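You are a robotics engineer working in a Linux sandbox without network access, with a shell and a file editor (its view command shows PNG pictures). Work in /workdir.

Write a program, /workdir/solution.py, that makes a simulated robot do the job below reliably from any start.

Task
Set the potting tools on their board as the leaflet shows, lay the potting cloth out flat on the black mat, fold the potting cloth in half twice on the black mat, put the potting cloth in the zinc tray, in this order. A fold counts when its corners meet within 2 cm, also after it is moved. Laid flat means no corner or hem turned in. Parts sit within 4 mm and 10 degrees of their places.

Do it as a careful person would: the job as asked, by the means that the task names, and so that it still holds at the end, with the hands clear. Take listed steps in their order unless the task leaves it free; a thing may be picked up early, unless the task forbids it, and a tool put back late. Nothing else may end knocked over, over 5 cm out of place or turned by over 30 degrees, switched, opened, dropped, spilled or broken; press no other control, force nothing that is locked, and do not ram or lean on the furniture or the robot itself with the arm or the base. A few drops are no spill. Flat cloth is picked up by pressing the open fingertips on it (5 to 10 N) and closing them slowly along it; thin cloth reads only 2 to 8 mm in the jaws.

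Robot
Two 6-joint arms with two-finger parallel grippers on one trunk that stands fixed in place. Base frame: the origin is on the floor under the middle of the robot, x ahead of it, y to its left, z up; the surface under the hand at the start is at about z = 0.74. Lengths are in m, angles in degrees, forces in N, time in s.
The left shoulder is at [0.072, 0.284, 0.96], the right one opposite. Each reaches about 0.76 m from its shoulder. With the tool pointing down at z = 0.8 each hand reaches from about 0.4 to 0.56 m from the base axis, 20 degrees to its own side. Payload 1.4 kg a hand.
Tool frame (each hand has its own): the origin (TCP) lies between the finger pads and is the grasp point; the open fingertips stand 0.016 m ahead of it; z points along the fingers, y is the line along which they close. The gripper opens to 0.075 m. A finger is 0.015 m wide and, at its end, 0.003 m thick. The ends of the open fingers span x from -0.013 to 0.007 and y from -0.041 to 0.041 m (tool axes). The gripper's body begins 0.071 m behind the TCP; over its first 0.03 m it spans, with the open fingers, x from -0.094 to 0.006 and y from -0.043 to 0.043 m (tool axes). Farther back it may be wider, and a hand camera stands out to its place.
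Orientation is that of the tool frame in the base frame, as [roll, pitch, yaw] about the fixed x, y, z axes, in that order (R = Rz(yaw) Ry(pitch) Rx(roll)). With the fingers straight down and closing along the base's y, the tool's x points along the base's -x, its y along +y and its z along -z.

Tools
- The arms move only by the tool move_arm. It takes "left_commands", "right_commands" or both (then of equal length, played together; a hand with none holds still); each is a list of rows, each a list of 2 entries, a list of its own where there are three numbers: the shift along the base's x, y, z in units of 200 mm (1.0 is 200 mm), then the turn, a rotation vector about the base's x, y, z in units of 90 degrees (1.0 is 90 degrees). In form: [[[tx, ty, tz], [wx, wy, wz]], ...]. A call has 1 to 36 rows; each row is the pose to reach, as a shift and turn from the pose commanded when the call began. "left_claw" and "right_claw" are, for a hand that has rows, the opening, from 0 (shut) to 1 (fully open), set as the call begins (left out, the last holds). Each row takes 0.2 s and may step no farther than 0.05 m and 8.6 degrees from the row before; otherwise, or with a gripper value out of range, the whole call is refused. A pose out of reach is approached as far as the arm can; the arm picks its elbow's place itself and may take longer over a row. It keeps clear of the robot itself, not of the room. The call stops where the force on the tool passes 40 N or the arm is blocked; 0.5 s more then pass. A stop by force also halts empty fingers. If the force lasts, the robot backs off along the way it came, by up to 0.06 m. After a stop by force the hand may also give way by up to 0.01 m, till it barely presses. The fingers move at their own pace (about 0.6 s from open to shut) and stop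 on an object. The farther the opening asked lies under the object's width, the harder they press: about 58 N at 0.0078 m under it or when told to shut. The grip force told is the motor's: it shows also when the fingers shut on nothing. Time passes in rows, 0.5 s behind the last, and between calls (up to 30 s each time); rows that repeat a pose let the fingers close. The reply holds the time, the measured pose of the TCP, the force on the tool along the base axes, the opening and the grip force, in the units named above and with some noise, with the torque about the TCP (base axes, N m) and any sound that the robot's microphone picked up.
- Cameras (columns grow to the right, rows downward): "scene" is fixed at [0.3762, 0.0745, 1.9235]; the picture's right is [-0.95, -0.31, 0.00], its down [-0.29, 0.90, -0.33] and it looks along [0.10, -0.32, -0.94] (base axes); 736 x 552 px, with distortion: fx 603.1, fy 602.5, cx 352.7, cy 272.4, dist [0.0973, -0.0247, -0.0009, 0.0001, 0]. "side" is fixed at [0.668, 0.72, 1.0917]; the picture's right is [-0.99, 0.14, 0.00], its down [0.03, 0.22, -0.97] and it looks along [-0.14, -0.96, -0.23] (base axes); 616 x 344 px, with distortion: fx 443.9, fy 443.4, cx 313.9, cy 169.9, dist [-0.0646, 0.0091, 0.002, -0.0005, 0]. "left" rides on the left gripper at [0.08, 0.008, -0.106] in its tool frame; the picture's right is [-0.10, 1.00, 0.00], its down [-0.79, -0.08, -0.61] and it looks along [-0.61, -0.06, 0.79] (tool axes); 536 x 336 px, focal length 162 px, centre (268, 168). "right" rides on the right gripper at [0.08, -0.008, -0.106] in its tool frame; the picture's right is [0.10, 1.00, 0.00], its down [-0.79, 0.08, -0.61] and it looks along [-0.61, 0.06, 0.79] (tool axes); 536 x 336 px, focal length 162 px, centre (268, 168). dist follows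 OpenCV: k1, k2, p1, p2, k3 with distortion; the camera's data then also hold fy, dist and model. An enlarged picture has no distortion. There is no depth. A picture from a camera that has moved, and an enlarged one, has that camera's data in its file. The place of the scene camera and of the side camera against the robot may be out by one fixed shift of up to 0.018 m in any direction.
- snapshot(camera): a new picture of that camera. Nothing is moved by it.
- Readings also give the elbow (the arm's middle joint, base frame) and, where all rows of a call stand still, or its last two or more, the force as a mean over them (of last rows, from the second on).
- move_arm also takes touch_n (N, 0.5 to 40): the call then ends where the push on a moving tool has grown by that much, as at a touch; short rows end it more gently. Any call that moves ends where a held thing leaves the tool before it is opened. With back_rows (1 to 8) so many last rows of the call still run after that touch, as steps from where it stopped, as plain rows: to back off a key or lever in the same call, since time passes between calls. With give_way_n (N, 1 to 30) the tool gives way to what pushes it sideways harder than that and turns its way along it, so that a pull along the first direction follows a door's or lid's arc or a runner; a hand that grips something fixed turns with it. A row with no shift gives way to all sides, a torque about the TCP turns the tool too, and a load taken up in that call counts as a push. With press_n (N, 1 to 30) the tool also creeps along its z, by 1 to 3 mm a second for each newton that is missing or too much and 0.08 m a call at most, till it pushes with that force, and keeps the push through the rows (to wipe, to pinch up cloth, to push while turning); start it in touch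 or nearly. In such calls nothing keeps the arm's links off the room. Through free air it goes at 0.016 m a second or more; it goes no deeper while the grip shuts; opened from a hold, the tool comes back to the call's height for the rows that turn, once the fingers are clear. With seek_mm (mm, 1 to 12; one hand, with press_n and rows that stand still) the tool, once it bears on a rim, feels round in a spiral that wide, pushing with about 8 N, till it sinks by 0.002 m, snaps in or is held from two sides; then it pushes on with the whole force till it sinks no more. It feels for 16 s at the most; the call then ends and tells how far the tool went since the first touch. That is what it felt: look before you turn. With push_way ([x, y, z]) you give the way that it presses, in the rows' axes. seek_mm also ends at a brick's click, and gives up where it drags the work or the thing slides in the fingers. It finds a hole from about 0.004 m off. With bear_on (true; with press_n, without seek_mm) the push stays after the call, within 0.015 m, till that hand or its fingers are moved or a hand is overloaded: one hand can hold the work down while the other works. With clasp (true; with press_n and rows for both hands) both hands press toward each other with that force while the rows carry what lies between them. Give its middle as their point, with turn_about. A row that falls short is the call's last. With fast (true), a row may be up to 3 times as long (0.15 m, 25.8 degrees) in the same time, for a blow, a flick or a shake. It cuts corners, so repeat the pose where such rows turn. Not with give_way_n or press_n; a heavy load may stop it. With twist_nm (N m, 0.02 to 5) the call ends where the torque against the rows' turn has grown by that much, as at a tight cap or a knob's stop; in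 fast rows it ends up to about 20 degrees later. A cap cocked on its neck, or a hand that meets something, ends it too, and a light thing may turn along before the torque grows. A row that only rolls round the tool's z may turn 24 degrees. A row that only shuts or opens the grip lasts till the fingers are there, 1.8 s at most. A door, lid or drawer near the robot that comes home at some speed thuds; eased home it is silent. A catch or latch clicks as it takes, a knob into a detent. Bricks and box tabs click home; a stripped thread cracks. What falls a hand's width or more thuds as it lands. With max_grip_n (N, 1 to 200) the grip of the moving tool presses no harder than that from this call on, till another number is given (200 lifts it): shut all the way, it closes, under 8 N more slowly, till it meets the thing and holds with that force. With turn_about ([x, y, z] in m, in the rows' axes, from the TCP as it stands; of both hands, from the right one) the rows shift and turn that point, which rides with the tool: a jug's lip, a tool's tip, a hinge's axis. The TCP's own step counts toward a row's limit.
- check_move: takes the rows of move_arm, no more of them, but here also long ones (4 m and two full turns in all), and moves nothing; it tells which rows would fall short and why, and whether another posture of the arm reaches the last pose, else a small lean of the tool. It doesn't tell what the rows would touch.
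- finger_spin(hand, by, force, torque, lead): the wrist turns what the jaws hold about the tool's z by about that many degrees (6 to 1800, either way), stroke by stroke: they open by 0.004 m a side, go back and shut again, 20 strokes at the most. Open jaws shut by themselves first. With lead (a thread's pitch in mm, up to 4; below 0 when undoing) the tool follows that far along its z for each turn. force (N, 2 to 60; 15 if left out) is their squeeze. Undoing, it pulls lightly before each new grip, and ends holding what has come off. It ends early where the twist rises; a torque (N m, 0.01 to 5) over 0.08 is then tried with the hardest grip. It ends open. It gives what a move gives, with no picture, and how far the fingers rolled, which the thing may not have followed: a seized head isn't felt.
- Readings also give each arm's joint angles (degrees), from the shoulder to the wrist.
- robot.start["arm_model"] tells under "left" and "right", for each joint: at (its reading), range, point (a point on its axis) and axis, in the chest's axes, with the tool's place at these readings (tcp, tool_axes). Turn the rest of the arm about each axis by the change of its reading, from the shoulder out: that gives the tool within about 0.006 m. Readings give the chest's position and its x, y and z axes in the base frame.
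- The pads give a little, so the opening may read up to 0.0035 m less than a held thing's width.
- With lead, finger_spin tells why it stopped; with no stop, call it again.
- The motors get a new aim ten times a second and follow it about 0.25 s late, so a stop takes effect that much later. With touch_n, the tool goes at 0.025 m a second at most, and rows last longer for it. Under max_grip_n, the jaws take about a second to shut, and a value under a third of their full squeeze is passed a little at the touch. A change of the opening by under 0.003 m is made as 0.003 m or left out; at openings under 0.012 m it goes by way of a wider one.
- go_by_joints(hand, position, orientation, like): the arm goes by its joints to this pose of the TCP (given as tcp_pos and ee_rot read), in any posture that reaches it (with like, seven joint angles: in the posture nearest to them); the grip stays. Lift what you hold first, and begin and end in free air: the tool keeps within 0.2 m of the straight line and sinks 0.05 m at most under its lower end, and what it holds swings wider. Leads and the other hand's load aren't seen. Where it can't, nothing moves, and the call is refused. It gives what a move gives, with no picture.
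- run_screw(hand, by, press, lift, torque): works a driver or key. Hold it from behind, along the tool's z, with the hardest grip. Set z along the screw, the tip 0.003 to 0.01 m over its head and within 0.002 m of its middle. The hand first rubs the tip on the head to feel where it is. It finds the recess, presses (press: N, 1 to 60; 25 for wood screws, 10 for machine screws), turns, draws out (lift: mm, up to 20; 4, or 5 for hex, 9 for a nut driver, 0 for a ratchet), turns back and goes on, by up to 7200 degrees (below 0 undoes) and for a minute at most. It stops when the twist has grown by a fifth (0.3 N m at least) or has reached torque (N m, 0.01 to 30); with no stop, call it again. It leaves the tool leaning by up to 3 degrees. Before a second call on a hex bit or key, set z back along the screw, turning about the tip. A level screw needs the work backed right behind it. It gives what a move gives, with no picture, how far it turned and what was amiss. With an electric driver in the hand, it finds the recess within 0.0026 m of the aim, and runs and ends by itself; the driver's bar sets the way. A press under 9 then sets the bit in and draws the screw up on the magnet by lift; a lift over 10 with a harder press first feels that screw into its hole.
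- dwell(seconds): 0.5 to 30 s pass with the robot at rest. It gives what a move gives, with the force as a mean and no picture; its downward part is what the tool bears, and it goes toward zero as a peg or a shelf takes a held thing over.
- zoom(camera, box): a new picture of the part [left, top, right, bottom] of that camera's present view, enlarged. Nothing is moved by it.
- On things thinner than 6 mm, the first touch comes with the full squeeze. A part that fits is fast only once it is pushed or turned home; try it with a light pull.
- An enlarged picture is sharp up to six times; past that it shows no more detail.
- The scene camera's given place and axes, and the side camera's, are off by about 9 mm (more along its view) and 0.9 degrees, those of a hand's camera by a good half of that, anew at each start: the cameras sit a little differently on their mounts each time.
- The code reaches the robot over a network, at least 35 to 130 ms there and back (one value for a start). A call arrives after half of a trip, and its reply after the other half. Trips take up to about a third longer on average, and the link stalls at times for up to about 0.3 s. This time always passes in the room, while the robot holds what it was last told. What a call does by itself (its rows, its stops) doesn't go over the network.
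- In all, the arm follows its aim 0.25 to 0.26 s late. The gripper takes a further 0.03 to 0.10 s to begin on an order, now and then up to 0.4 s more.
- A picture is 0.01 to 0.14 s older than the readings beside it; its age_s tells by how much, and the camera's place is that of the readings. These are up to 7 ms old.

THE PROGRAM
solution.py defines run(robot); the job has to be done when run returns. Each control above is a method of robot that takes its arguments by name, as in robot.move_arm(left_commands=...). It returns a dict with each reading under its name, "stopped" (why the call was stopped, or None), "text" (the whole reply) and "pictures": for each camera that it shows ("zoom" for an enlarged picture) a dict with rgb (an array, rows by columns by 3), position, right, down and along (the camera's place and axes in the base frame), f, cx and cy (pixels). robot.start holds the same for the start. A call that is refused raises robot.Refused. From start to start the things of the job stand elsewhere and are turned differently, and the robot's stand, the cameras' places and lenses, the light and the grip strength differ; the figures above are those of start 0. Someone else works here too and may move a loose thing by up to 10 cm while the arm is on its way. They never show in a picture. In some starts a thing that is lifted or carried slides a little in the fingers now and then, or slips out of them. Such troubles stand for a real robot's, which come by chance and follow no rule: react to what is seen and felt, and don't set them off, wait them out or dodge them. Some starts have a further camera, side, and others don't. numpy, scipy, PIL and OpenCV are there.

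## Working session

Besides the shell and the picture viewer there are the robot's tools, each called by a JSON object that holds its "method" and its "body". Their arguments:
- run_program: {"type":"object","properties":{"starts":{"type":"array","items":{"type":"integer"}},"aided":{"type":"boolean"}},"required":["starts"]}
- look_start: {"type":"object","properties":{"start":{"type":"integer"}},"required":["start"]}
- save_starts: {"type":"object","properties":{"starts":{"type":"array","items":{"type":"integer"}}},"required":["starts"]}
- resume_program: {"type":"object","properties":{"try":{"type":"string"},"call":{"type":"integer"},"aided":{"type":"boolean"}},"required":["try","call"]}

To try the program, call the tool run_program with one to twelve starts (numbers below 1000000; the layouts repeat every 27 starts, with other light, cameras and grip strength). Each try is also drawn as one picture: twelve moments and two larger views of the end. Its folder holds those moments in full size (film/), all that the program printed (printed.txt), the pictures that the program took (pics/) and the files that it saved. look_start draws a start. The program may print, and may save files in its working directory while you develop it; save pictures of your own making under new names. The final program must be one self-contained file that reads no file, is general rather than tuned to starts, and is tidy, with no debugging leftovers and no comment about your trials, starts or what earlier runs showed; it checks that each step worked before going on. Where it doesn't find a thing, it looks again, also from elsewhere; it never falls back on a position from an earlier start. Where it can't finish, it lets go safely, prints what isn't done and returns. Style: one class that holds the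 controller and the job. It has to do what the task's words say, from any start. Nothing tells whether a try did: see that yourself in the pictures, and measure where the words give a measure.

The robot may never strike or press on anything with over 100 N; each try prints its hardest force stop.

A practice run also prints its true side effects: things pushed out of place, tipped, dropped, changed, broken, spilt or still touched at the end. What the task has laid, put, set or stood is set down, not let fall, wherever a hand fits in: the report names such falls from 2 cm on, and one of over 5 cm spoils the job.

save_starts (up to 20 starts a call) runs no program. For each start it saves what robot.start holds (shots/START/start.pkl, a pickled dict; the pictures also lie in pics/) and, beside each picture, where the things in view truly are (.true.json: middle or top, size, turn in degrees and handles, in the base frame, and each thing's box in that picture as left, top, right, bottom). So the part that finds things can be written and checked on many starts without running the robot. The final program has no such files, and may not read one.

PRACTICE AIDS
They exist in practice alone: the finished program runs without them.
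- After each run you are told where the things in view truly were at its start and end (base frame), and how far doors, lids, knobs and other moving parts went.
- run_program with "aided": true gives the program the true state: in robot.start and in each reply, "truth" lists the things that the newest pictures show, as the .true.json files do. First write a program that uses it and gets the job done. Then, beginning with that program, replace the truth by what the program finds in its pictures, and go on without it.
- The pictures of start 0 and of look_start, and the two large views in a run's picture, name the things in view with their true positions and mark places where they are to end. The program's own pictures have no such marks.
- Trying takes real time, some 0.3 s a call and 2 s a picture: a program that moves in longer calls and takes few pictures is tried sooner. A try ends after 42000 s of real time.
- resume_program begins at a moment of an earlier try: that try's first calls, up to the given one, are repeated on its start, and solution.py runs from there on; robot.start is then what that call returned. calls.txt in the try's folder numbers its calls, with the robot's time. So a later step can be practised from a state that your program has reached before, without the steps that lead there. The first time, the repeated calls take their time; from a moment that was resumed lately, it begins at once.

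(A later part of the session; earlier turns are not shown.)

```bash
cd /workdir && cat src/b_vision.py; cat dev.py; cat mock.py
```

```text
# ---------------------------------------------------------------- colours and outlines

TABLE_GREEN = np.array([105.0, 128.0, 110.0])
# Ranges of log(red / green), log(blue / green) and log(green), with the softness of the first two.
COLOURS = {
    "table": ((-0.32, -0.09), (-0.30, -0.04), (3.6, 9.0), 0.06),
    "mat": ((-0.05, 0.13), (-0.06, 0.16), (3.3, 4.72), 0.05),
    "zinc": ((-0.04, 0.12), (-0.08, 0.12), (4.55, 9.0), 0.05),
    "white": ((-0.07, 0.14), (-0.15, 0.10), (5.05, 9.0), 0.05),
    "wood": ((0.17, 0.48), (-0.45, -0.09), (3.6, 5.15), 0.06),
    "red": ((0.65, 2.2), (-0.42, 0.20), (2.6, 5.1), 0.15),
    "orange": ((0.40, 1.3), (-2.2, -0.55), (3.0, 9.0), 0.15),
    "yellow": ((-0.10, 0.36), (-2.5, -0.62), (4.2, 9.0), 0.12),
    "green": ((-2.0, -0.48), (-1.6, -0.35), (3.4, 9.0), 0.15),
    "blue": ((-1.4, -0.25), (0.25, 1.1), (3.2, 9.0), 0.15),
    "purple": ((0.22, 0.9), (0.42, 1.4), (3.0, 9.0), 0.15),
    "tan": ((0.14, 0.42), (-0.70, -0.27), (3.9, 9.0), 0.06),
    "black": ((-0.15, 0.25), (-0.2, 0.2), (0.0, 4.15), 0.1),
    "cloth": ((0.03, 0.55), (-0.55, -0.10), (3.7, 9.0), 0.05),
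}


def colour_gain(rgb):
    """Per-channel gain that brings the table's green to its usual value, or None where too little table shows."""
    f = cv2.blur(rgb.astype(np.float32), (3, 3))
    red, green, blue = f.transpose(2, 0, 1)
    table = (green > 1.1 * red) & (green > 1.03 * blue) & (green > 50) & (blue > 0.72 * green) & (red > 0.65 * green)
    return TABLE_GREEN / np.median(f[table], 0) if table.mean() > 0.01 else None


def develop(cam, gain):
    """Adds the balanced picture and its logarithmic colour coordinates to a camera."""
    raw = cv2.GaussianBlur(cam.rgb.astype(np.float32), (0, 0), 0.6)
    burnt = np.clip((raw.max(2, keepdims=True) - 235) / 20, 0, 1) * (raw.min(2, keepdims=True) > 225)
    cam.image = (raw * (gain * (1 - burnt) + gain.mean() * burnt)).astype(np.float32)
    logs = np.log(cam.image + 8)
    cam.tones = np.dstack([logs[..., 0] - logs[..., 1], logs[..., 2] - logs[..., 1], logs[..., 1]])
    cam.maps = {}
    return cam


def likeness(cam, colour):
    """How much each pixel has this colour (0 to 1); several colours may be joined by '+'."""
    if colour not in cam.maps:
        if "+" in colour:
            cam.maps[colour] = np.max([likeness(cam, c) for c in colour.split("+")], 0)
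        else:
            *ranges, soft = COLOURS[colour]
            inside = [np.minimum(cam.tones[..., i] - low, high - cam.tones[..., i]) / s
                      for i, ((low, high), s) in enumerate(zip(ranges, (soft, soft, 0.25)))]
            cam.maps[colour] = np.clip(np.min(inside, 0) + 0.5, 0, 1).astype(np.float32)
    return cam.maps[colour]


def box_outline(middle, half, step, corner=0.0015):
    """Points on a level rectangle's sides with their outward normals."""
    points, normals = [], []
    for axis, sign in itertools.product((0, 1), (1, -1)):
        reach = half[1 - axis] - corner
        along = np.linspace(-reach, reach, max(2, int(2 * reach / step) + 1))
        p, n = np.zeros((len(along), 3)), np.zeros((len(along), 3))
        p[:, axis], p[:, 1 - axis], n[:, axis] = sign * half[axis], along, sign
        points.append(p + [middle[0], middle[1], 0])
        normals.append(n)
    return np.concatenate(points), np.concatenate(normals)


def box_grid(middle, half, step, z=0.0):
    xs, ys = (np.linspace(m - h, m + h, max(1, round(2 * h / step) + 1)) if h else [m] for m, h in zip(middle, half))
    return lift_to(np.array(list(itertools.product(xs, ys))), z)


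def edge(points, normals, inside, outside=None, tangents=None):
    """A stretch of outline in a thing's own frame, with the colours on its two sides."""
    tangents = np.cross(UP, normals) if tangents is None else tangents
    return NS(points=points, normals=normals, tangents=tangents, inside=inside, outside=outside)


def trace(cam, T, edges, reach, hidden=None):
    """Looks for each outline point within reach pixels across the outline; gives model points, pixels and normals."""
    found, tried = [], 0
    offsets = np.arange(-reach - 3, reach + 3.01, 0.5)
    for e in edges:
        P = apply(T, e.points)
        u = project(cam, P)
        usable = in_view(cam, u, 3) & ((P - cam.T[:3, 3]) @ cam.T[:3, 2] > 0.02)
        if hidden is not None:
            usable &= ~hidden(P, u)
        if not usable.any():
            continue
        P, u = P[usable], u[usable]
        tried += len(P)
        t = project(cam, P + 5e-4 * e.tangents[usable] @ T[:3, :3].T) - u
        m = np.stack([t[:, 1], -t[:, 0]], 1) / (np.linalg.norm(t, axis=1, keepdims=True) + 1e-9)
        m *= np.where(((project(cam, P + 5e-4 * e.normals[usable] @ T[:3, :3].T) - u) * m).sum(1) < 0, -1, 1)[:, None]
        line = u[:, None] + offsets[None, :, None] * m[:, None]

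        def sides(colour):
            mean = ndimage.uniform_filter1d(sample(likeness(cam, colour), line), 4, axis=1)
            return mean[:, 2:-9], mean[:, 10:-1]

        before, after = sides(e.inside)
        score = before - after
        if e.outside:
            score = np.minimum(score, sides(e.outside)[1] * 1.3)
        score = score * in_view(cam, line[:, 6:-5]) * (1 - 0.25 * np.abs(offsets[6:-5]) / (reach + 3))
        profile = sample(cam.image, line)
        slope = np.linalg.norm(profile[:, 2:] - profile[:, :-2], axis=2)
        rows = np.arange(len(P))[:, None]
        near = np.clip(score.argmax(1)[:, None] + 5 + np.arange(-4, 5), 1, slope.shape[1] - 2)
        peak = near[rows[:, 0], (slope[rows, near] * np.hanning(15)[3:-3]).argmax(1)]
        a, b, c = slope[rows, peak[:, None] + [-1, 0, 1]].T
        offset = offsets[peak + 1] + 0.5 * np.clip(0.5 * (a - c) / np.minimum(a - 2 * b + c, -1e-6), -1, 1)
        good = score.max(1) > 0.35
        found.append((e.points[usable][good], (u + offset[:, None] * m)[good], m[good]))
    if not found:
        return NS(points=np.zeros((0, 3)), pixels=np.zeros((0, 2)), normals=np.zeros((0, 2)), tried=0)
    points, pixels, normals = (np.concatenate(x) for x in zip(*found))
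    return NS(points=points, pixels=pixels, normals=normals, tried=tried)


def fit_outlines(views, spread, reaches, start=None, tolerance=1.0):
    """Fits parameters with a normal prior of this spread; views(v) lists (camera, pose, edges, hidden) to be matched."""
    spread = np.asarray(spread, float)
    v = np.zeros(len(spread)) if start is None else np.asarray(start, float) / spread
    for reach in reaches:
        traces = [trace(cam, T, edges() if callable(edges) else edges, reach, hidden)
                  for cam, T, edges, hidden in views(v * spread)]
        scale = max(reach / 4, 0.5 * tolerance)

        def misses(w):
            return np.concatenate([((project(cam, apply(T, t.points)) - t.pixels) * t.normals).sum(1)
                                   for (cam, T, _, _), t in zip(views(w * spread), traces)])

        for _ in range(4):
            miss = misses(v)
            J = np.stack([(misses(v + 1e-3 * d) - miss) / 1e-3 for d in np.eye(len(v))], 1)
            weight = 1 / (1 + (miss / scale) ** 2) / (3 * scale) ** 2
            information = (J.T * weight) @ J + np.eye(len(v))
            v = v - np.linalg.solve(information, (J.T * weight) @ miss + v)
    good = np.abs(misses(v)) < tolerance
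    return NS(v=v * spread, good=int(good.sum()), share=good.sum() / max(1, sum(t.tried for t in traces)),
              covariance=np.linalg.inv(information) * np.outer(spread, spread))


def nudged(T, v):
    """A pose turned about its own origin by v[:3] and shifted by v[3:], both along the outer axes."""
    return pose(turn(v[:3]) @ T[:3, :3], T[:3, 3] + v[3:6])


def slid(T, v):
    return nudged(T, np.array([0, 0, v[2], v[0], v[1], 0]))


def pattern_scores(cam, pattern, poses):
    """How well a pattern of (points, colour, weight) shows at each of the poses (n x 4 x 4)."""
    total = np.zeros(len(poses))
    for points, colour, weight in pattern:
        image = likeness(cam, colour)
        for i in range(0, len(poses), 8000):
            T = poses[i:i + 8000]
            P = points @ T[:, :3, :3].transpose(0, 2, 1) + T[:, None, :3, 3]
            total[i:i + 8000] += weight * sample(image, project(cam, P)).mean(1)
    return total


def level_poses(places, yaws, base=None):
    """Every place with every heading, as n x 4 x 4 poses; base turns the thing first."""
    R = Rotation.from_rotvec(np.outer(yaws, UP)).as_matrix()
    T = np.tile(np.eye(4), (len(places), len(yaws), 1, 1))
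    T[..., :3, :3] = R if base is None else R @ base
    T[..., :3, 3] = np.asarray(places)[:, None]
    return T.reshape(-1, 4, 4)


def best_match(cam, pattern, poses, step, yaw_step, keep=6):
    """The pose where a pattern shows best, refined round the best candidates, and its score."""
    scores = pattern_scores(cam, pattern, poses)
    best = poses[np.argsort(-scores)[:keep]]
    for _ in range(3):
        step, yaw_step = step / 2, yaw_step / 2
        moves = [np.array(m) * [step, step, yaw_step] for m in itertools.product((0, -1, 1), repeat=3)]
        trials = np.array([[slid(T, m) for m in moves] for T in best])
        scores = pattern_scores(cam, pattern, trials.reshape(-1, 4, 4)).reshape(len(best), -1)
        best = trials[np.arange(len(best)), scores.argmax(1)]
    return best[scores.max(1).argmax()], float(scores.max())


def places_of_colour(cam, colour, z, step, within=None):
    """Grid places on the level z, over the table's part of the room, where the colour shows."""
    middle, half = ((0.45, 0.0), (0.5, 1.05)) if within is None else within
    grid = box_grid(middle, half, step, z)
    return grid[sample(likeness(cam, colour), project(cam, grid)[None])[0] > 0.4]


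# ---------------------------------------------------------------- mat, board, tray and leaflet

TABLE_Z, MAT_Z, TRAY_Z, BOARD_Z = 0.74, 0.742, 0.7445, 0.7608
MAT_HALF = np.array([0.225, 0.225])
TRAY_HALF, TRAY_RIM = np.array([0.16, 0.145]), 0.012
BOARD_HALF, BOARD_THICK = np.array([0.092, 0.175]), 0.02
TAGS = {"white": 0.01, "purple": -0.03, "blue": -0.07, "yellow": -0.11, "red": -0.15}
TAG_X, TAG_HALF = 0.0415, np.array([0.032, 0.008])

MAT_EDGES = [edge(*box_outline((0, 0), MAT_HALF, 0.008), "mat", "table")]
TAG_EDGES = [edge(*box_outline((TAG_X, y), TAG_HALF, 0.003), colour, "wood") for colour, y in TAGS.items()]
MAT_PATTERN = [(box_outline((0, 0), MAT_HALF - 0.02, 0.03)[0], "mat", 1.0),
               (box_outline((0, 0), MAT_HALF - 0.02, 0.03)[0], "table", -2.0),
               (box_outline((0, 0), MAT_HALF + 0.02, 0.03)[0], "table", 1.5)]
BOARD_PATTERN = [(box_grid((TAG_X, y), (0.024, 0), 0.016), colour, 0.16) for colour, y in TAGS.items()] + [
    (box_outline((0, 0), BOARD_HALF - 0.008, 0.03)[0], "wood", 0.6),
    (box_outline((0, 0), BOARD_HALF + 0.014, 0.03)[0], "table+mat", 0.5)]
TRAY_PATTERN = [(box_outline((0, 0), TRAY_HALF - 0.012, 0.025)[0], "zinc", 1.0),
                (box_outline((0, 0), TRAY_HALF - 0.012, 0.025)[0], "table", -1.0),
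                (box_outline((0, 0), TRAY_HALF + 0.012, 0.025)[0], "zinc", -0.5),
                (box_outline((0, 0), TRAY_HALF + 0.012, 0.025)[0], "table+mat", 1.0)]


def board_edges(cam, board):
    """The tags and the board's outline as this camera sees it: its foot on the near sides, its top on the far ones."""
    points, normals = box_outline((0, 0), BOARD_HALF, 0.006)
    near = ((apply(inverse(board), cam.T[:3, 3]) - points) * normals).sum(1) > 0
    return TAG_EDGES + [edge(points[~near], normals[~near], "wood", "table+mat")]


def find_mat(cam):
    places = box_grid((0.45, 0.0), (0.24, 0.51), 0.03, MAT_Z)
    return best_match(cam, MAT_PATTERN, level_poses(places, np.radians(np.arange(0, 90, 7.5))), 0.03, 0.13)


def find_board(cam):
    """The board is sought with its middle tag on blue, or else its tags on any of their colours."""
    poses = [level_poses(places_of_colour(cam, colour, BOARD_Z, 0.01), np.radians(np.arange(0, 360, 6)))
             @ pose(p=[-TAG_X, -TAGS[colour], 0]) for colour in ("blue", "purple", "red")]
    poses = np.concatenate(poses)
    return best_match(cam, BOARD_PATTERN, poses, 0.012, 0.1, 12) if len(poses) else (None, 0.0)


def find_tray(cam):
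    places = box_grid((0.45, 0.0), (0.39, 0.9), 0.02, TRAY_Z + 0.008)
    T, score = best_match(cam, TRAY_PATTERN, level_poses(places, np.radians(np.arange(0, 180, 9))), 0.02, 0.16, 12)
    return shifted(T, [0, 0, -0.008]), score
import json,glob,sys,os,pickle
from PIL import Image
_src=''.join(open(f).read() for f in sorted(glob.glob('/workdir/src/[a-y]_*.py')));open('/workdir/tmp/_all.py','w').write(_src);exec(compile(_src,'/workdir/tmp/_all.py','exec'))
from tr import *
from tools_m import montage
np.set_printoptions(precision=4,suppress=True,linewidth=160)
def load(png):
    d=json.load(open(png[:-4]+'.json')); d['rgb']=np.array(Image.open(png).convert('RGB')); return camera_of(d)
def save(name,im): Image.fromarray(np.asarray(im).astype(np.uint8)).save(name)
def ortho(cam,T,x0,x1,y0,y1,res):
    xs=np.arange(x0,x1,res)+res/2; ys=np.arange(y1,y0,-res)-res/2
    X,Y=np.meshgrid(xs,ys); return sample(cam.rgb,project(cam,apply(T,np.stack([X,Y,0*X],-1))))

def last(n=1):
    d=sorted(glob.glob('/workdir/runs/*'));k=sorted(set(os.path.basename(x)[:3] for x in d))[-n]
    return [x for x in d if os.path.basename(x).startswith(k)]
def cam_from(d,gain=None):
    c=NS(**d);develop(c,colour_gain(c.rgb) if gain is None else gain)
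    return cover(c,d['covered']) if 'covered' in d else c
def dots(im,px,col=(0,255,255),r=0):
    for u in np.reshape(px,(-1,2)): cv2.circle(im,tuple(np.clip(np.round(u),-9999,9999).astype(int).tolist()),r,col,-1)
def draw_view(rgb,v,truth=None,text=True):
    im=np.ascontiguousarray(rgb[::-1]);H=im.shape[0]
    def px(p): q=(np.asarray(p)[:2]-v.origin)/PLAN_STEP;return int(q[0]),int(H-1-q[1])
    for c in v.corners:
        col=(0,255,0) if c.own>.5 else (255,128,0) if c.own>.1 else (0,128,255)
        for s in c.sides: cv2.line(im,px(c.tip),px(c.tip+.03*s),col,1)
        if text: cv2.putText(im,'%.1f s%.2f %d%d a%d'%(c.own,c.stripes,*c.insets,np.degrees(c.angle)),px(c.tip+[-.05,.006]),0,.42,col if c.own>.1 else (120,220,255),1)
    if truth is not None:
        for k,p in enumerate(truth): cv2.circle(im,px(p),3,(255,0,255),-1)
    return im
# kinematic stand-in for the robot: catches crashes and infeasible plans offline
exec(open('/workdir/dev.py').read())
import time
def log(*a):
    if VERB: print(*a)
VERB=True
def dev_hang(j): pass
def dev_end(j): pass
def TT(t,z=None):
    c=t.get('centre',t.get('top'));return flat_pose(c[0],c[1],c[2] if z is None else z,math.radians(t['yaw']))
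def layout(i):
    t={}
    for k in (i%27+27,i%27):
        if k<40: t.update(truth(k))
    for f in glob.glob('/workdir/tmp/truth_%d.pkl'%(i%27)): t={**pickle.load(open(f,'rb')),**t}
    return t
class Mock:
    class Refused(Exception): pass
    def __init__(s,i):
        s.start=start(i);s.cmd={h:read_pose(s.start,h) for h in HANDS};s.gap={h:.075 for h in HANDS};s.clock=0;s.tex=None;s.width=.002;s.maxspan=9;s.calls=0;s.stuck={};s.far=0
    def read(s):
        r={'stopped':None,'clock':s.clock,'text':''};P={h:s.stuck.get(h,s.cmd[h]).copy() for h in HANDS}
        d=apply(P['left'],FINGERTIP)-apply(P['right'],FINGERTIP)
        if max(s.gap.values())<.005 and norm(d)>s.maxspan and P['left'][2,3]>1:
            for h in HANDS: P[h][:3,3]-=SIDE[h]*unit(d)*(norm(d)-s.maxspan)*.25
        for h in HANDS:
            r[h+'_tcp_pos']=P[h][:3,3].tolist();r[h+'_ee_rot']=Rotation.from_matrix(P[h][:3,:3]).as_euler('xyz',degrees=True).tolist();r[h+'_finger_gap']=s.gap[h];r[h+'_ft_force']=[0,0,0];r[h+'_grip_force']=0
        return r
    def move_arm(s,**k):
        s.calls+=1
        for h in HANDS:
            rows=k.get(h+'_commands')
            if rows is None: continue
            assert 1<=len(rows)<=36;A=s.cmd[h];last=A;m=3 if k.get('fast') else 1
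            for t,w in rows:
                T=pose(turn(np.array(w)*math.pi/2)@A[:3,:3],A[:3,3]+np.array(t)*.2);S=inverse(last)@T
                assert norm(S[:3,3])<=.05*m and norm(turn_of(S))<=math.radians(8.6)*m,('row too long',norm(S[:3,3]),norm(turn_of(S)));last=T
                s.far+=solve_arm(h,T)[1]<-.05 and h not in s.stuck
            s.cmd[h]=last;n=len(rows)
            if 'press_n' in k and h not in s.stuck:
                s.stuck[h]=last;s.cmd[h]=shifted(last,(k['press_n']+3)*give(h,solve_arm(h,last)[0]))
            elif 'press_n' not in k: s.stuck.pop(h,0)
            if h+'_claw' in k: s.gap[h]=max(s.width,k[h+'_claw']*.075)
        s.clock+=.2*n+.6;return s.read()
    def dwell(s,seconds): s.clock+=seconds;return s.read()
    def cam(s,name,box=None):
        p=dict(s.start['pictures'][name]);h,w=p['rgb'].shape[:2]
        if name in HANDS:
            T=s.cmd[name]@MOUNT[name];p.update(position=T[:3,3],right=T[:3,0],down=T[:3,1],along=T[:3,2])
        if box is not None:
            assert box[2]>box[0] and box[3]>box[1] and box[0]>=0 and box[1]>=0 and box[2]<=w and box[3]<=h,box
            k=min(736/(box[2]-box[0]),736/(box[3]-box[1]));w,h=int(k*(box[2]-box[0])),int(k*(box[3]-box[1]))
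            p.update(f=p['f']*k,fy=p.get('fy',p['f'])*k,cx=(p['cx']-box[0])*k,cy=(p['cy']-box[1])*k,dist=None)
        c=camera_of(p);P=on_plane(c,np.stack(np.meshgrid(np.arange(w),np.arange(h)),-1),MAT_Z)
        p['rgb']=sample(s.tex,(P[...,:2]-s.org)/.001);return p
    def snapshot(s,camera): return {'pictures':{camera:s.cam(camera)}}
    def zoom(s,camera,box): return {'pictures':{'zoom':s.cam(camera,box)}}
def mock_job(i):
    r=Mock(i);j=PottingJob(r);t=layout(i)
    j.band={h:np.zeros(6) for h in HANDS};j.calibrated=True;j.scene_pose=j.scene.T;j.gains={k:np.ones(3) for k in j.gains}
    j.park()
    j.mat=TT(t['black mat'],MAT_Z);j.board=TT(t['tool board'],BOARD_Z);j.tray=TT(t['zinc tray'],TRAY_Z)
    return j,t
def board_talls(j):
    return {n:[solid(j.board@pose(p=[x,y,h/2-.01]),(0,0,h/2),r)] for n,x,y,r,h in (('blower',.041,.136,.025,.112),('bottle',-.043,.136,.021,.126),('spool',.041,.066,.019,.05),('tub',-.043,.066,.025,.047))}
def paint(j,rgb=None,mask=None,shift=(0,0),yaw=0):
    r=j.robot;r.org=j.mat[:2,3]-.6;G=lift_to(plan_points(j.mat[:2,3],.6),MAT_Z);tex=np.zeros(G.shape,np.uint8);tex[:]=TABLE_GREEN
    tex[(np.abs(apply(inverse(j.mat),G)[...,:2])<MAT_HALF).all(2)]=(75,73,75)
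    if rgb is not None:
        px=(apply(inverse(flat_pose(*(j.mat[:2,3]+shift),0,yaw)),G)[...,:2])/.001+len(rgb)/2
        m=sample(mask,px)>.5;tex[m]=sample(rgb,px)[m]
    r.tex=tex
def saved_cloth(f):
    rgb=np.array(Image.open(f).convert('RGB'))[::-1].copy();c=NS(rgb=rgb);develop(c,colour_gain(rgb))
    unk=np.zeros((600,600),bool);unk[:,:62]=1
    unk|=cv2.dilate(cv2.morphologyEx(((c.tones[...,0]>.24)&(c.tones[...,2]<4.75)).astype(np.uint8),cv2.MORPH_OPEN,np.ones((25,25),np.uint8)),np.ones((9,9),np.uint8))>0
    return np.clip(c.image,0,255).astype(np.uint8),cloth_view(np.zeros(2),c.tones,unk).mask
```

```bash
cd /workdir
python3 - <<'E'
import re
s=open('src/g_arms.py').read()
a=s.index('    def play(self'); b=s.index('    def line(self')
new='''    def regain_aim(self, hand):
        """Aims the motors where they stand: a stop or a pressing move leaves their aim unknown."""
        self.aim[hand], self.aim_lost[hand] = self.motor_angles(hand), False
        try:
            self.reading = self.robot.go_by_joints(hand=hand, position=self.reading[hand + "_tcp_pos"], like=self.reading[hand + "_joint angles"],
                                                   orientation=self.reading[hand + "_ee_rot"])
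        except self.robot.Refused:
            self.aim_lost[hand] = True

    def next_rows(self, goals, stretch):
        """Takes as many motor aims off the list as make one call; gives the rows and the last aims."""
        last = {h: self.aim[h] for h in goals[0]}
        origins = {h: tool_pose(h, q) for h, q in last.items()}
        rows, before = {h: [] for h in last}, {h: np.zeros((2, 3)) for h in last}
        for _ in range(36):
            for parts in itertools.count(1):
                aims = {h: q + (goals[0][h] - q) / parts for h, q in last.items()}
                row = {h: pose_change(origins[h], tool_pose(h, q)) for h, q in aims.items()}
                if all((np.linalg.norm(row[h] - before[h], axis=1) <= stretch * ROW_LIMITS).all() for h in last):
                    break
            last, before = aims, row
            for h in last:
                rows[h].append((row[h] / ROW_UNITS[:, None]).tolist())
            if parts == 1:
                goals.pop(0)
            if not goals or max(norm(r[1]) for r in row.values()) > 2.4:
                break
        return rows, last

    def play(self, paths, claws=None, still=1, free=False, **options):
        """Runs joint paths of one or both hands together; returns why it was stopped, or None."""
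        for h in paths:
            if self.aim_lost[h] and "press_n" not in options:
                self.regain_aim(h)
        plans = {h: self.aims_along(h, p) for h, p in paths.items()}
        goals = [{h: plans[h][0][min(i, len(p) - 1)] for h, p in paths.items()} for i in range(max(map(len, paths.values())) + still)]
        start, stopped = {h: self.motor_angles(h) for h in paths}, None
        while goals and not stopped:
            rows, aims = self.next_rows(goals, 3 if options.get("fast") else 1)
            call = {h + "_commands": r for h, r in rows.items()}
            call.update({h + "_claw": float(np.clip(gap / FULL_GAP, 0, 1)) for h, gap in (claws or {}).items()})
            self.reading, claws = self.robot.move_arm(**call, **options), None
            self.aim.update(aims)
            stopped = self.reading["stopped"]
        for h in paths:
            q, sense = self.motor_angles(h), plans[h][1][-1]
            astray = free and np.abs(self.aim[h] - q).max() > 0.07
            self.aim_lost[h] = bool(stopped or astray or "press_n" in options or self.aim_lost[h])
            moved = np.abs(q - start[h]) > 0.003
            self.sense[h] = np.where(moved, np.sign(q - start[h]) if stopped else sense, self.sense[h])
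            if free and not self.aim_lost[h]:
                self.lags[h].append((self.aim[h] - q, ((q - start[h]) * sense > 0.02) * sense * friction_load(q)))
            if astray: log('   [astray]', h, np.degrees(self.aim[h] - q), self.reading['text'][-200:])  # DEV
        return stopped

'''
s=s[:a]+new+s[b:]
s=s.replace("self.aim_lost = dict.fromkeys(HANDS, False)","self.aim_lost = dict.fromkeys(HANDS, True)")
a=s.index('    def learn_friction'); b=s.index('    def calibrate(self)')
s=s[:a]+'''    def learn_friction(self, hand):
        lag, drive = (np.array(x) for x in zip(*self.lags[hand]))
        self.band[hand] = ((lag * drive).sum(0) + FRICTION_BAND) / ((drive ** 2).sum(0) + 1)

'''+s[b:]
s=s.replace("        self.calibrated = False\n","").replace("        self.calibrated = True\n","")
open('src/g_arms.py','w').write(s)
s=open('src/a_geom.py').read()
s=s.replace('''def lift_to(xy, z):''','''def pose_change(A, B):
    """The shift and the turn, along the outer axes, that lead from one pose to another."""
    return np.array([B[:3, 3] - A[:3, 3], turn_of(B[:3, :3] @ A[:3, :3].T)])


def lift_to(xy, z):''')
open('src/a_geom.py','w').write(s)
s=open('src/c_body.py').read()
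s=s.replace("FULL_GAP, TIP = 0.075, 0.016\n","ROW_UNITS, ROW_LIMITS = np.array([0.2, math.pi / 2]), np.array([0.0495, 0.148])\nFULL_GAP, TIP = 0.075, 0.016\n")
open('src/c_body.py','w').write(s)
s=open('src/p_cloth.py').read()
a=s.index('    def work_jaws'); b=s.index('    def holds_cloth')
s=s[:a]+'''    def work_jaws(self, hands, gap, rows=1, **options):
        """Sets the opening while the arms keep their aim."""
        call = {}
        for h in hands:
            call[h + "_commands"], call[h + "_claw"] = [[[0, 0, 0], [0, 0, 0]]] * rows, min(1.0, gap / FULL_GAP)
        self.reading = self.robot.move_arm(**call, **options)
        for h in hands:
            self.aim_lost[h] = bool(self.aim_lost[h] or self.reading["stopped"] or "press_n" in options)

    def push(self, hand, force):
        """Options of a move that keep the fingertips pressed straight down."""
        return {"press_n": force, "push_way": unit(give(hand, self.motor_angles(hand))).tolist()}

    def touch_down(self, hand, T, gap, force):
        """Sets the open fingertips on the cloth and presses them on it."""
        self.follow({hand: [shifted(T, 0.012 * UP)]}, 0.03)
        self.settle(hand, shifted(T, 0.012 * UP), 0.0015, 2)
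        self.follow({hand: [shifted(T, 0.001 * UP)]}, 0.008, free=False, still=0)
        self.trail = [self.tip(hand)]  # DEV
        self.work_jaws([hand], gap, 2, **self.push(hand, force))
        self.trail.append(self.tip(hand))  # DEV

    def pinch(self, hand, T, gap):
        """Presses the open fingertips on the cloth and shuts them slowly; tells whether they hold cloth."""
        self.touch_down(hand, T, gap, 7)
        for grip in (6, 25):
            self.work_jaws([hand], 0, max_grip_n=grip, **self.push(hand, 7))
            self.trail.append(self.tip(hand))  # DEV
        self.follow({hand: [shifted(self.where(hand), 0.025 * UP)]}, 0.015)
        log('   pinch', hand, 'lean', round(np.degrees(np.arccos(-T[2, 2]))), self.gap(hand), np.round((np.array(self.trail + [self.tip(hand)]) - apply(T, FINGERTIP)) * 1e3).astype(int).tolist())  # DEV
        return self.holds_cloth(hand)

    def stroke(self, hand, T, by, gap, force=3):
        """Presses the fingertips on the cloth and draws it along the mat."""
        self.travel(hand, shifted(T, 0.05 * UP), gap, still=0)
        self.touch_down(hand, T, gap, force)
        self.play({hand: self.line(hand, shifted(self.where(hand), lift_to(by, 0.0)), 0.01)}, **self.push(hand, force))
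        self.trail.append(self.tip(hand))  # DEV
        self.follow({hand: [shifted(self.where(hand), 0.05 * UP)]}, 0.02, still=0)
        log('   stroke', hand, np.round(by * 1e3), np.round((np.array(self.trail + [self.tip(hand)]) - apply(T, FINGERTIP)) * 1e3).astype(int).tolist())  # DEV

'''+s[b:]
open('src/p_cloth.py','w').write(s)
E
grep CHECK runs/022_start{2,16,20,11}/dev.txt; grep ROUND runs/022_start2/dev.txt; python3 fm2.py 0.55 1 2 022
```

```text
runs/022_start2/dev.txt:CHECKPOINT  call 41 clock 79.2
runs/022_start2/dev.txt:CHECKPOINT  call 95 clock 180.9
runs/022_start2/dev.txt:CHECKPOINT  call 141 clock 260.1
runs/022_start2/dev.txt:CHECKPOINT  call 174 clock 321.4
runs/022_start2/dev.txt:CHECKPOINT  call 219 clock 402.2
runs/022_start2/dev.txt:CHECKPOINT  call 264 clock 486.0
runs/022_start16/dev.txt:CHECKPOINT  call 41 clock 78.3
runs/022_start16/dev.txt:CHECKPOINT  call 79 clock 142.6
runs/022_start16/dev.txt:CHECKPOINT  call 124 clock 217.2
runs/022_start16/dev.txt:CHECKPOINT  call 170 clock 287.0
runs/022_start16/dev.txt:CHECKPOINT  call 200 clock 345.5
runs/022_start16/dev.txt:CHECKPOINT  call 246 clock 416.1
runs/022_start20/dev.txt:CHECKPOINT  call 41 clock 75.2
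runs/022_start20/dev.txt:CHECKPOINT  call 80 clock 140.2
runs/022_start20/dev.txt:CHECKPOINT  call 110 clock 197.4
runs/022_start20/dev.txt:CHECKPOINT  call 142 clock 253.2
runs/022_start20/dev.txt:CHECKPOINT  call 174 clock 310.6
runs/022_start20/dev.txt:CHECKPOINT  call 205 clock 367.1
runs/022_start11/dev.txt:CHECKPOINT  call 41 clock 80.6
runs/022_start11/dev.txt:CHECKPOINT  call 76 clock 144.6
runs/022_start11/dev.txt:CHECKPOINT  call 110 clock 204.9
ROUND 0 0.18 [[261, 248, 748], [362, 195, 743], [501, 137, 744], [282, 238, 779]] t 79
ROUND 1 0.6 [[542, 376, 762], [318, 105, 754], [627, -71, 743], [442, 89, 744]] t 181
ROUND 2 0.95 [[257, 341, 745], [196, 16, 756], [544, -87, 752], [584, 266, 743]] t 260
ROUND 3 0.98 [[252, 320, 745], [243, -37, 756], [603, -57, 745], [588, 311, 743]] t 321
ROUND 4 0.95 [[282, 363, 765], [257, 7, 756], [617, -22, 743], [621, 330, 757]] t 402
ROUND 5 0.48 [[288, 139, 745], [641, 60, 749], [604, 259, 783], [432, 180, 745]] t 486
```

View /workdir/tmp/m.png

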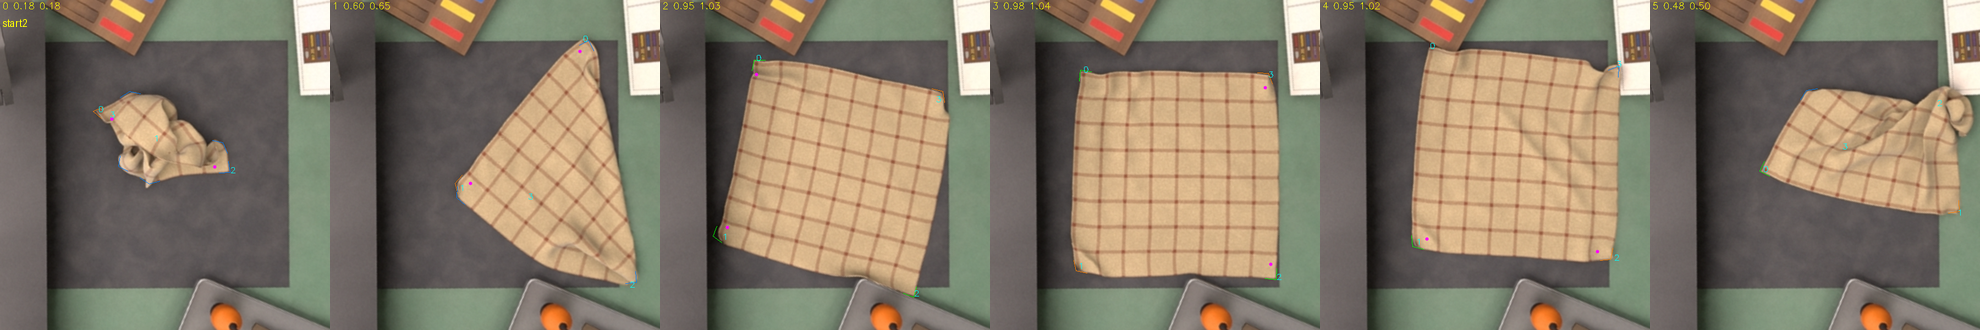

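```bash
cd /workdir && sed -i 's/    if not hasattr(j,.scene.): j.scene=.*/    j.aim_lost=dict.fromkeys(HANDS,True)/' exp/devhead.py && cat >> exp/clib.py <<'E'
def near_view(j,p,label,half=.07):
    v=j.look_at_cloth('scene',np.asarray(p)[:2],half);frame(cv2.resize(v.rgb[::-1],None,fx=2,fy=2),label);return v
def nearest_hand(j,p,along,gap):
    o={h:j.pinch_pose(h,p[:2],along,gap) for h in HANDS};h=min(o,key=lambda h:o[h][1]+norm(p[:2]-SHOULDER[h][:2]));return h,o[h][0],o[h][1]
E
cat > exp/e1.py <<'E'
def run(robot):
    j=restore(robot);v,C=top(j,'0')
    for k in (1,3,0):
        near_view(j,C[k],'before %d'%k)
        out=unit(C[k,:2]-C[:,:2].mean(0));p=C[k,:2]-.035*out
        h,T,c=nearest_hand(j,p,heading(across(out)),.02);log(h,c)
        j.stroke(h,T,.02*out,.02,3);j.park([h]);near_view(j,C[k],'after %d'%k)
        v,C=top(j,str(k))
    checkpoint(j);times(j)
E
./mk.sh clib e1
```

```text
(no output)
```

{"method": "resume_program", "body": {"try": "022_start2", "call": 174, "aided": true}}

```text
start 2: the program ran to its end; ended at 384 s after 45 calls; force stops 1, the hardest at 40 N; side effects: none; picture: runs/024_start2/film.png
truly, at the start (base frame, m): tool board middle [0.337, 0.545, 0.751], turned -30.0 degrees; red mini spade middle [0.58, -0.22, 0.754], turned 157.0 degrees; yellow mini rake middle [0.519, -0.37, 0.755], turned 157.0 degrees; blue mini brush middle [0.603, -0.17, 0.754], turned 157.0 degrees; purple mini dibber middle [0.54, -0.32, 0.754], turned 158.0 degrees; white mini fork middle [0.559, -0.269, 0.754], turned 158.0 degrees; squeeze bottle middle [0.453, -0.186, 0.808], turned 67.0 degrees; air blower middle [0.482, -0.117, 0.802], turned 67.0 degrees; sealed powder tub middle [0.425, -0.254, 0.769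], turned 67.0 degrees; twine spool middle [0.397, -0.322, 0.77], turned 67.0 degrees; potting cloth middle [0.363, 0.199, 0.772], its own corners [[0.261, 0.248, 0.748], [0.362, 0.195, 0.743], [0.501, 0.137, 0.744], [0.282, 0.238, 0.779]], 18% lying open; black mat top [0.386, 0.15, 0.742], turned -90.0 degrees; kit tray top [0.518, -0.252, 0.745], turned 67.0 degrees; zinc tray middle [0.518, -0.252, 0.749], turned 67.0 degrees
truly, at the end (base frame, m): tool board middle [0.337, 0.545, 0.751], turned -30.0 degrees; red mini spade middle [0.58, -0.22, 0.754], turned 157.0 degrees; yellow mini rake middle [0.519, -0.37, 0.755], turned 157.0 degrees; blue mini brush middle [0.603, -0.17, 0.754], turned 157.0 degrees; purple mini dibber middle [0.54, -0.32, 0.754], turned 158.0 degrees; white mini fork middle [0.559, -0.269, 0.754], turned 158.0 degrees; squeeze bottle middle [0.453, -0.186, 0.808], turned 67.0 degrees; air blower middle [0.482, -0.117, 0.802], turned 67.0 degrees; sealed powder tub middle [0.425, -0.254, 0.769], turned 67.0 degrees; twine spool middle [0.397, -0.322, 0.77], turned 67.0 degrees; potting cloth middle [0.413, 0.137, 0.743], its own corners [[0.229, 0.327, 0.745], [0.232, -0.039, 0.756], [0.596, -0.054, 0.746], [0.602, 0.321, 0.743]], 100% lying open; black mat top [0.386, 0.15, 0.742], turned -90.0 degrees; kit tray top [0.518, -0.252, 0.745], turned 67.0 degrees
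```

```bash
cd /workdir && python3 fm.py 5 .6
```

```text
== 024_start2
restored /workdir/runs/022_start2/ck_174.pkl 0.0003650281539872483
0 corners [[252, 320, 745], [243, -37, 756], [603, -57, 745], [588, 311, 743]] 0.98 0.761 t 321 n 175
right 0.00974379896070321
   stroke right [-14. -14.] [[-2, 1, 4], [-2, 1, 4], [-16, -10, 4], [-13, -10, 53]]
1 corners [[238, 314, 745], [229, -51, 756], [593, -63, 745], [596, 309, 743]] 0.98 0.756 t 342 n 190
left 0.1460209799567569
   stroke left [14. 14.] [[-6, 1, -3], [-5, 1, -4], [8, 10, -3], [13, 11, 47]]
3 corners [[238, 313, 748], [234, -41, 756], [597, -60, 746], [610, 318, 743]] 1.0 0.756 t 363 n 204
left 0.03892772503371855
   stroke left [-14.  14.] [[-5, 1, 1], [-4, 1, -1], [-15, 10, 0], [-9, 8, 49]]
0 corners [[229, 327, 745], [232, -39, 756], [596, -54, 746], [602, 321, 743]] 1.0 0.756 t 382 n 218
CHECKPOINT  call 219 clock 383.9
real {'zoom': 8, 'go_by_joints': 7, 'move_arm': 44, 'move_armP': 16, 'dwell': 1} cpu 3

10 frames
```

View /workdir/tmp/m.png

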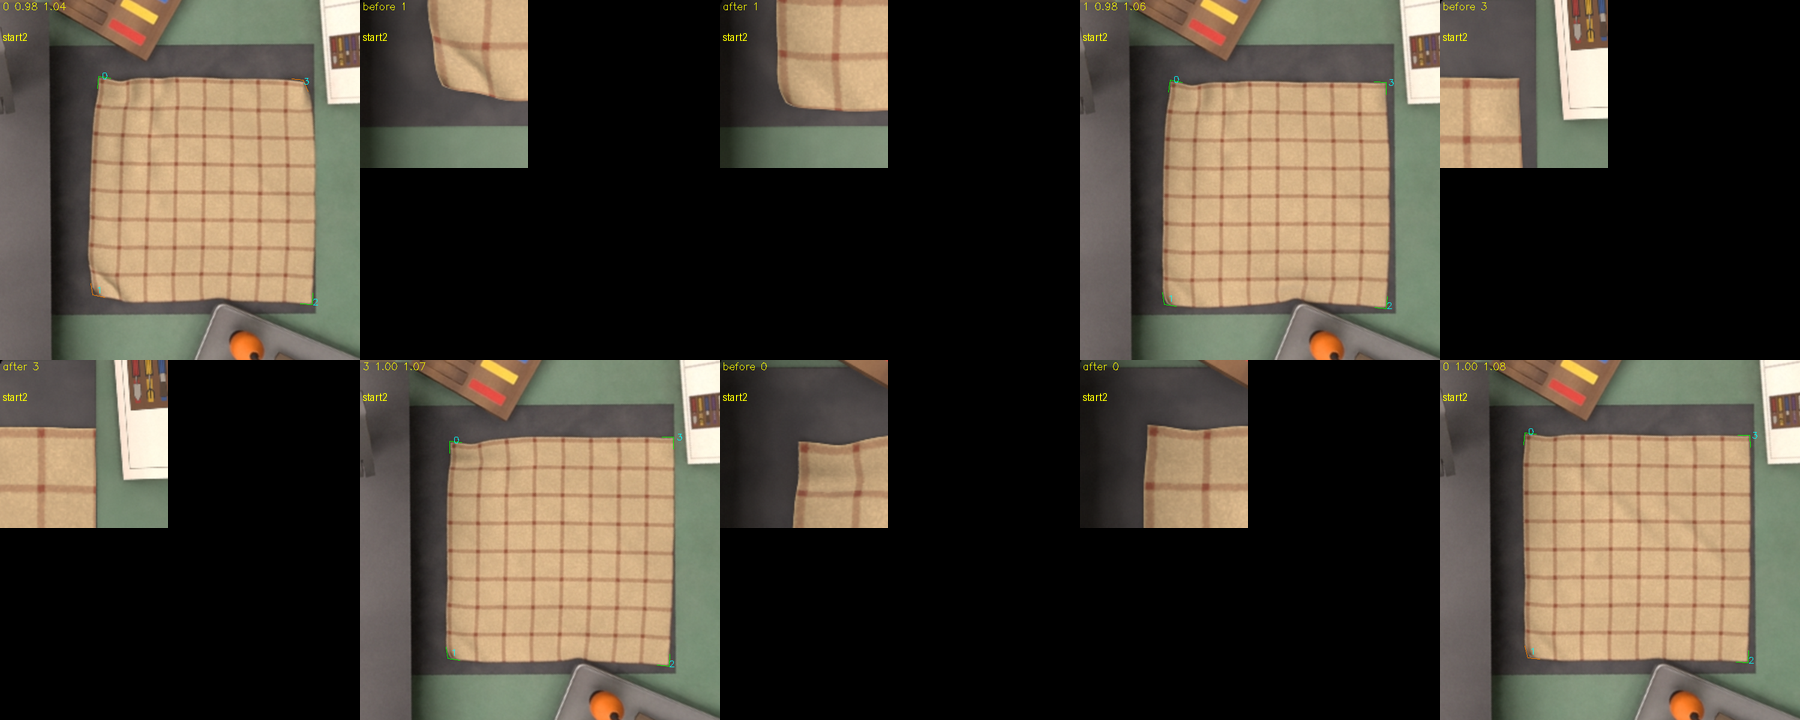

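```bash
cd /workdir
cat >> exp/clib.py <<'E'
def misfit(j):
    C=true_corners(j);d={(a,b):round(norm(C[a]-C[b])*1e3) for a,b in itertools.combinations(range(4),2)};return {k:v for k,v in d.items() if v<90}
def sidepic(j,label,p,half=.2):
    if 'side' in j.gains:
        c=camera_of(j.robot.snapshot(camera='side')['pictures']['side']);frame(cv2.resize(j.picture('side',box_round(c,box_corners(p,half),0)).rgb,None,fx=.8,fy=.8),label)
def crease_fold(j,pts,along,L,ends,way,gap=.035,drag=.04,swing=0):
    axes={}
    for h,p in pts.items():
        T,c=j.pinch_pose(h,p,along,gap,.05);log(h,'cost',c);j.travel(h,shifted(T,.06*UP),gap,still=0)
        ok=j.pinch(h,T,gap);axes[h]=T[:3,:3]
    j.carry({h:[np.r_[p,MAT_Z+L+.035]] for h,p in pts.items()},free=False)
    mid=np.r_[np.mean(list(pts.values()),0),MAT_Z+L/2];sidepic(j,'hang',mid);dev_hang(j)
    R=turn([0,0,swing])
    log('lay',j.carry({h:j.lay_route(ends[h],way,L,drag) for h in pts},{h:[R@axes[h]]*5 for h in pts},free=False));sidepic(j,'laid',mid);dev_hang(j)
    j.let_go(list(pts),gap);j.park();v,C=top(j,'fold');log(misfit(j));sidepic(j,'free',mid)
    return v,C
E
cat > exp/e2.py <<'E'
def run(robot):
    j=restore(robot);v,C=top(j,'0');C=C[:,:2]
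    a,b=(C[0]+C[3])/2,(C[1]+C[2])/2;u=unit(a-b);pts={'left':a-.012*u,'right':b+.012*u};way=-across(u)
    v,C=crease_fold(j,pts,heading(way),.187,{h:p+.09*way for h,p in pts.items()},way)
    checkpoint(j);times(j)
E
./mk.sh clib e2
```

```text
(no output)
```

{"method": "resume_program", "body": {"try": "024_start2", "call": 219, "aided": true}}

```text
start 2: the program ran to its end; ended at 446 s after 40 calls; force stops 0; side effects: none; picture: runs/025_start2/film.png
truly, at the start (base frame, m): tool board middle [0.337, 0.545, 0.751], turned -30.0 degrees; red mini spade middle [0.58, -0.22, 0.754], turned 157.0 degrees; yellow mini rake middle [0.519, -0.37, 0.755], turned 157.0 degrees; blue mini brush middle [0.603, -0.17, 0.754], turned 157.0 degrees; purple mini dibber middle [0.54, -0.32, 0.754], turned 158.0 degrees; white mini fork middle [0.559, -0.269, 0.754], turned 158.0 degrees; squeeze bottle middle [0.453, -0.186, 0.808], turned 67.0 degrees; air blower middle [0.482, -0.117, 0.802], turned 67.0 degrees; sealed powder tub middle [0.425, -0.254, 0.769], turned 67.0 degrees; twine spool middle [0.397, -0.322, 0.77], turned 67.0 degrees; potting cloth middle [0.363, 0.199, 0.772], its own corners [[0.261, 0.248, 0.748], [0.362, 0.195, 0.743], [0.501, 0.137, 0.744], [0.282, 0.238, 0.779]], 18% lying open; black mat top [0.386, 0.15, 0.742], turned -90.0 degrees; kit tray top [0.518, -0.252, 0.745], turned 67.0 degrees; zinc tray middle [0.518, -0.252, 0.749], turned 67.0 degrees
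truly, at the end (base frame, m): tool board middle [0.337, 0.545, 0.751], turned -30.0 degrees; red mini spade middle [0.58, -0.22, 0.754], turned 157.0 degrees; yellow mini rake middle [0.519, -0.37, 0.755], turned 157.0 degrees; blue mini brush middle [0.603, -0.17, 0.754], turned 157.0 degrees; purple mini dibber middle [0.54, -0.32, 0.754], turned 158.0 degrees; white mini fork middle [0.559, -0.269, 0.754], turned 158.0 degrees; squeeze bottle middle [0.453, -0.186, 0.808], turned 67.0 degrees; air blower middle [0.482, -0.117, 0.802], turned 67.0 degrees; sealed powder tub middle [0.425, -0.254, 0.769], turned 67.0 degrees; twine spool middle [0.397, -0.322, 0.77], turned 67.0 degrees; potting cloth middle [0.384, 0.24, 0.752], its own corners [[0.387, 0.421, 0.759], [0.244, 0.115, 0.756], [0.55, 0.174, 0.746], [0.347, 0.363, 0.752]], 50% lying open; black mat top [0.386, 0.15, 0.742], turned -90.0 degrees; kit tray top [0.518, -0.252, 0.745], turned 67.0 degrees
```

```bash
cd /workdir && python3 fm.py 5 .6
```

```text
== 025_start2
restored /workdir/runs/024_start2/ck_219.pkl 0.0007483314773547212
0 corners [[229, 327, 745], [232, -39, 756], [596, -54, 746], [602, 321, 743]] 1.0 0.756 t 384 n 220
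left cost 0.0
   pinch left lean 0 0.0022 [[-5, 0, -1], [-6, 0, -3], [-7, 3, -4], [-7, 3, -4], [-3, 2, 22]]
right cost 0.9582965151047639
   [stop] 242 stopped in row 3 (right hand): the held thing left the tool; the comma
   pinch right lean 8 0.0 [[-2, -1, 3], [-2, 0, 3], [-6, -1, 2], [-6, -1, 2], [-5, 0, 28]]
   hang [[453, 375, 808], [247, 113, 756], [583, 88, 746], [384, 350, 811]] [0.41  0.312 0.958] [ 0.413 -0.038  0.963]
lay True
   hang [[384, 431, 752], [244, 115, 756], [550, 174, 746], [355, 360, 754]] [0.499 0.313 0.74 ] [ 0.501 -0.034  0.746]
fold corners [[387, 421, 759], [244, 115, 756], [550, 174, 746], [347, 363, 752]] 0.5 0.781 t 444 n 256
{(0, 3): 71}
CHECKPOINT  call 259 clock 445.8
real {'zoom': 3, 'go_by_joints': 12, 'move_arm': 82, 'move_armP': 42, 'snapshot': 4, 'dwell': 1} cpu 2

5 frames
```

```bash
cd /workdir && grep -h "pinch" runs/022_start*/dev.txt | awk '{print $2,$4,$5,$6,$7,$8,$9,$10,$11,$12,$13,$14,$15,$16,$17}' | sort -k3,3n | awk '{printf "%s\n",$0}' | head -50; grep -h "pinch" runs/022_start*/dev.txt | wc -l
```

```text
left 0 0.0 [[-1, 2, 6], [-5, 3, -3], [-5, 2, -4], [-5, 2, -4],
left 0 0.0 [[-2, 1, 3], [-3, 0, -2], [-4, 0, -4], [-4, 0, -5],
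left 0 0.0 [[-20, 67, 20], [-18, 65, 18], [-21, 64, 16], [-22, 63, 14],
left 0 0.0 [[-80, 76, 18], [-80, 76, 18], [-79, 74, 16], [-79, 74, 16],
left 0 0.0 [[1, 0, 7], [-1, 1, 1], [-4, 4, -4], [-4, 4, -4],
left 0 0.0 [[1, 1, 3], [2, 1, 2], [10, -5, 0], [9, -3, 0],
left 0 0.0 [[2, 0, 4], [-1, 3, -1], [-1, 5, -2], [-1, 5, -2],
left 0 0.0 [[4, 9, 8], [6, 6, 7], [6, 5, 4], [5, 6, 1],
left 12 0.0 [[4, -2, 2], [6, 0, 1], [5, 6, 1], [5, 6, 1],
left 28 0.0 [[1, 0, 5], [5, 0, 5], [6, 1, 4], [2, 1, 0],
left 4 0.0 [[-1, 0, 4], [-1, 1, 4], [12, -4, 3], [11, -5, 3],
left 4 0.0 [[-1, 3, 4], [0, 3, 4], [9, -2, 4], [9, -2, 4],
left 4 0.0 [[-4, 0, -3], [-4, 0, -4], [-5, 4, -5], [-5, 3, -5],
left 4 0.0 [[1, 2, 3], [2, 3, 3], [0, 3, 3], [-1, 4, 3],
left 4 0.0 [[1, 8, 3], [0, 8, 0], [-3, 3, -2], [-3, 3, -2],
left 4 0.0 [[10, 13, 8], [9, 13, 3], [8, 13, 0], [8, 14, -1],
left 4 0.0 [[146, -79, 3], [146, -79, 3], [145, -75, 1], [145, -75, 1],
left 4 0.0 [[178, -89, 86], [171, -84, 53], [173, -86, 53], [171, -86, 49],
left 4 0.0 [[2, -1, 4], [1, -1, 2], [-1, 2, 2], [-1, 2, 2],
left 4 0.0 [[2, 1, 2], [3, -1, 2], [0, 2, 2], [-1, 1, 2],
right 0 0.0 [[-1, 0, 4], [-2, 0, 4], [-2, -1, 4], [-2, -1, 4],
right 0 0.0 [[-1, 1, 3], [-4, 1, -3], [-8, 3, -4], [-8, 3, -3],
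right 0 0.0 [[0, 0, 4], [-1, 1, 0], [-4, 2, -2], [-4, 2, -2],
right 0 0.0 [[1, 1, 4], [-1, 1, -1], [-2, 1, -1], [0, -1, -2],
right 0 0.0 [[3, 2, 6], [0, 0, -1], [-4, 0, -2], [-4, 0, -2],
right 0 0.0 [[4, -1, 4], [9, 2, 3], [9, 7, -1], [8, 8, -1],
right 0 0.0 [[4, 2, 6], [8, 5, 4], [7, 4, 0], [7, 4, -1],
right 16 0.0 [[0, 0, 3], [0, 0, -1], [3, -2, -2], [3, -2, -2],
right 28 0.0 [[4, 3, 11], [4, 3, 7], [4, 3, 4], [3, 2, 1],
right 36 0.0 [[-2, -1, 2], [2, 2, 3], [10, 5, 0], [11, 5, 0],
right 4 0.0 [[0, -3, 4], [0, -3, 0], [-6, -1, -2], [-6, -1, -2],
right 4 0.0 [[0, 1, 6], [0, 1, 1], [0, 1, -2], [0, 1, -2],
right 4 0.0 [[1, 0, 3], [1, 0, 3], [-1, -1, 3], [-1, -1, 3],
right 4 0.0 [[2, 0, 4], [7, 1, 3], [8, 3, 1], [6, 4, -1],
right 4 0.0 [[3, -1, 2], [3, -1, 2], [3, 0, 2], [3, 0, 2],
right 8 0.0 [[0, 1, 7], [-2, 0, 1], [-9, 3, 0], [-9, 3, 0],
right 8 0.0 [[2, -2, 4], [1, -2, 1], [0, -1, 0], [2, -3, 1],
right 8 0.0 [[2, 1, 6], [3, 1, 1], [-4, 4, 0], [-4, 4, 0],
right 8 0.0 [[4, 2, 8], [1, 1, 0], [2, 0, 0], [2, 0, 0],
left 4 0.0002 [[3, -1, 3], [3, -2, 2], [1, 0, 2], [0, 0, 2],
right 8 0.0003 [[13, 15, 2], [13, 15, 2], [15, 13, 1], [15, 13, 1],
left 0 0.0006 [[29, 70, 37], [24, 70, 33], [22, 70, 31], [20, 70, 30],
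left 0 0.0008 [[3, 0, 5], [3, -1, 5], [7, -3, 4], [12, -5, 6],
left 0 0.0016 [[-3, -2, 1], [-3, -2, 1], [-1, -9, 1], [-1, -9, 1],
left 8 0.0016 [[-2, -2, 3], [-1, -2, 3], [-3, 0, 2], [-3, 0, 2],
right 0 0.0016 [[1, 0, 6], [1, 0, 2], [-2, 5, 2], [-3, 6, 2],
right 8 0.0016 [[-2, 0, 3], [-1, 0, 3], [-3, 0, 3], [-3, 2, 3],
left 0 0.0018 [[-1, 0, 3], [0, 1, 3], [-1, 1, 3], [-1, 1, 3],
right 20 0.0018 [[1, -1, 5], [1, 0, 2], [-3, 4, 2], [-1, 5, 2],
right 28 0.0018 [[2, 3, 8], [3, 3, 7], [-1, 1, 6], [-1, 1, 6],
125
```

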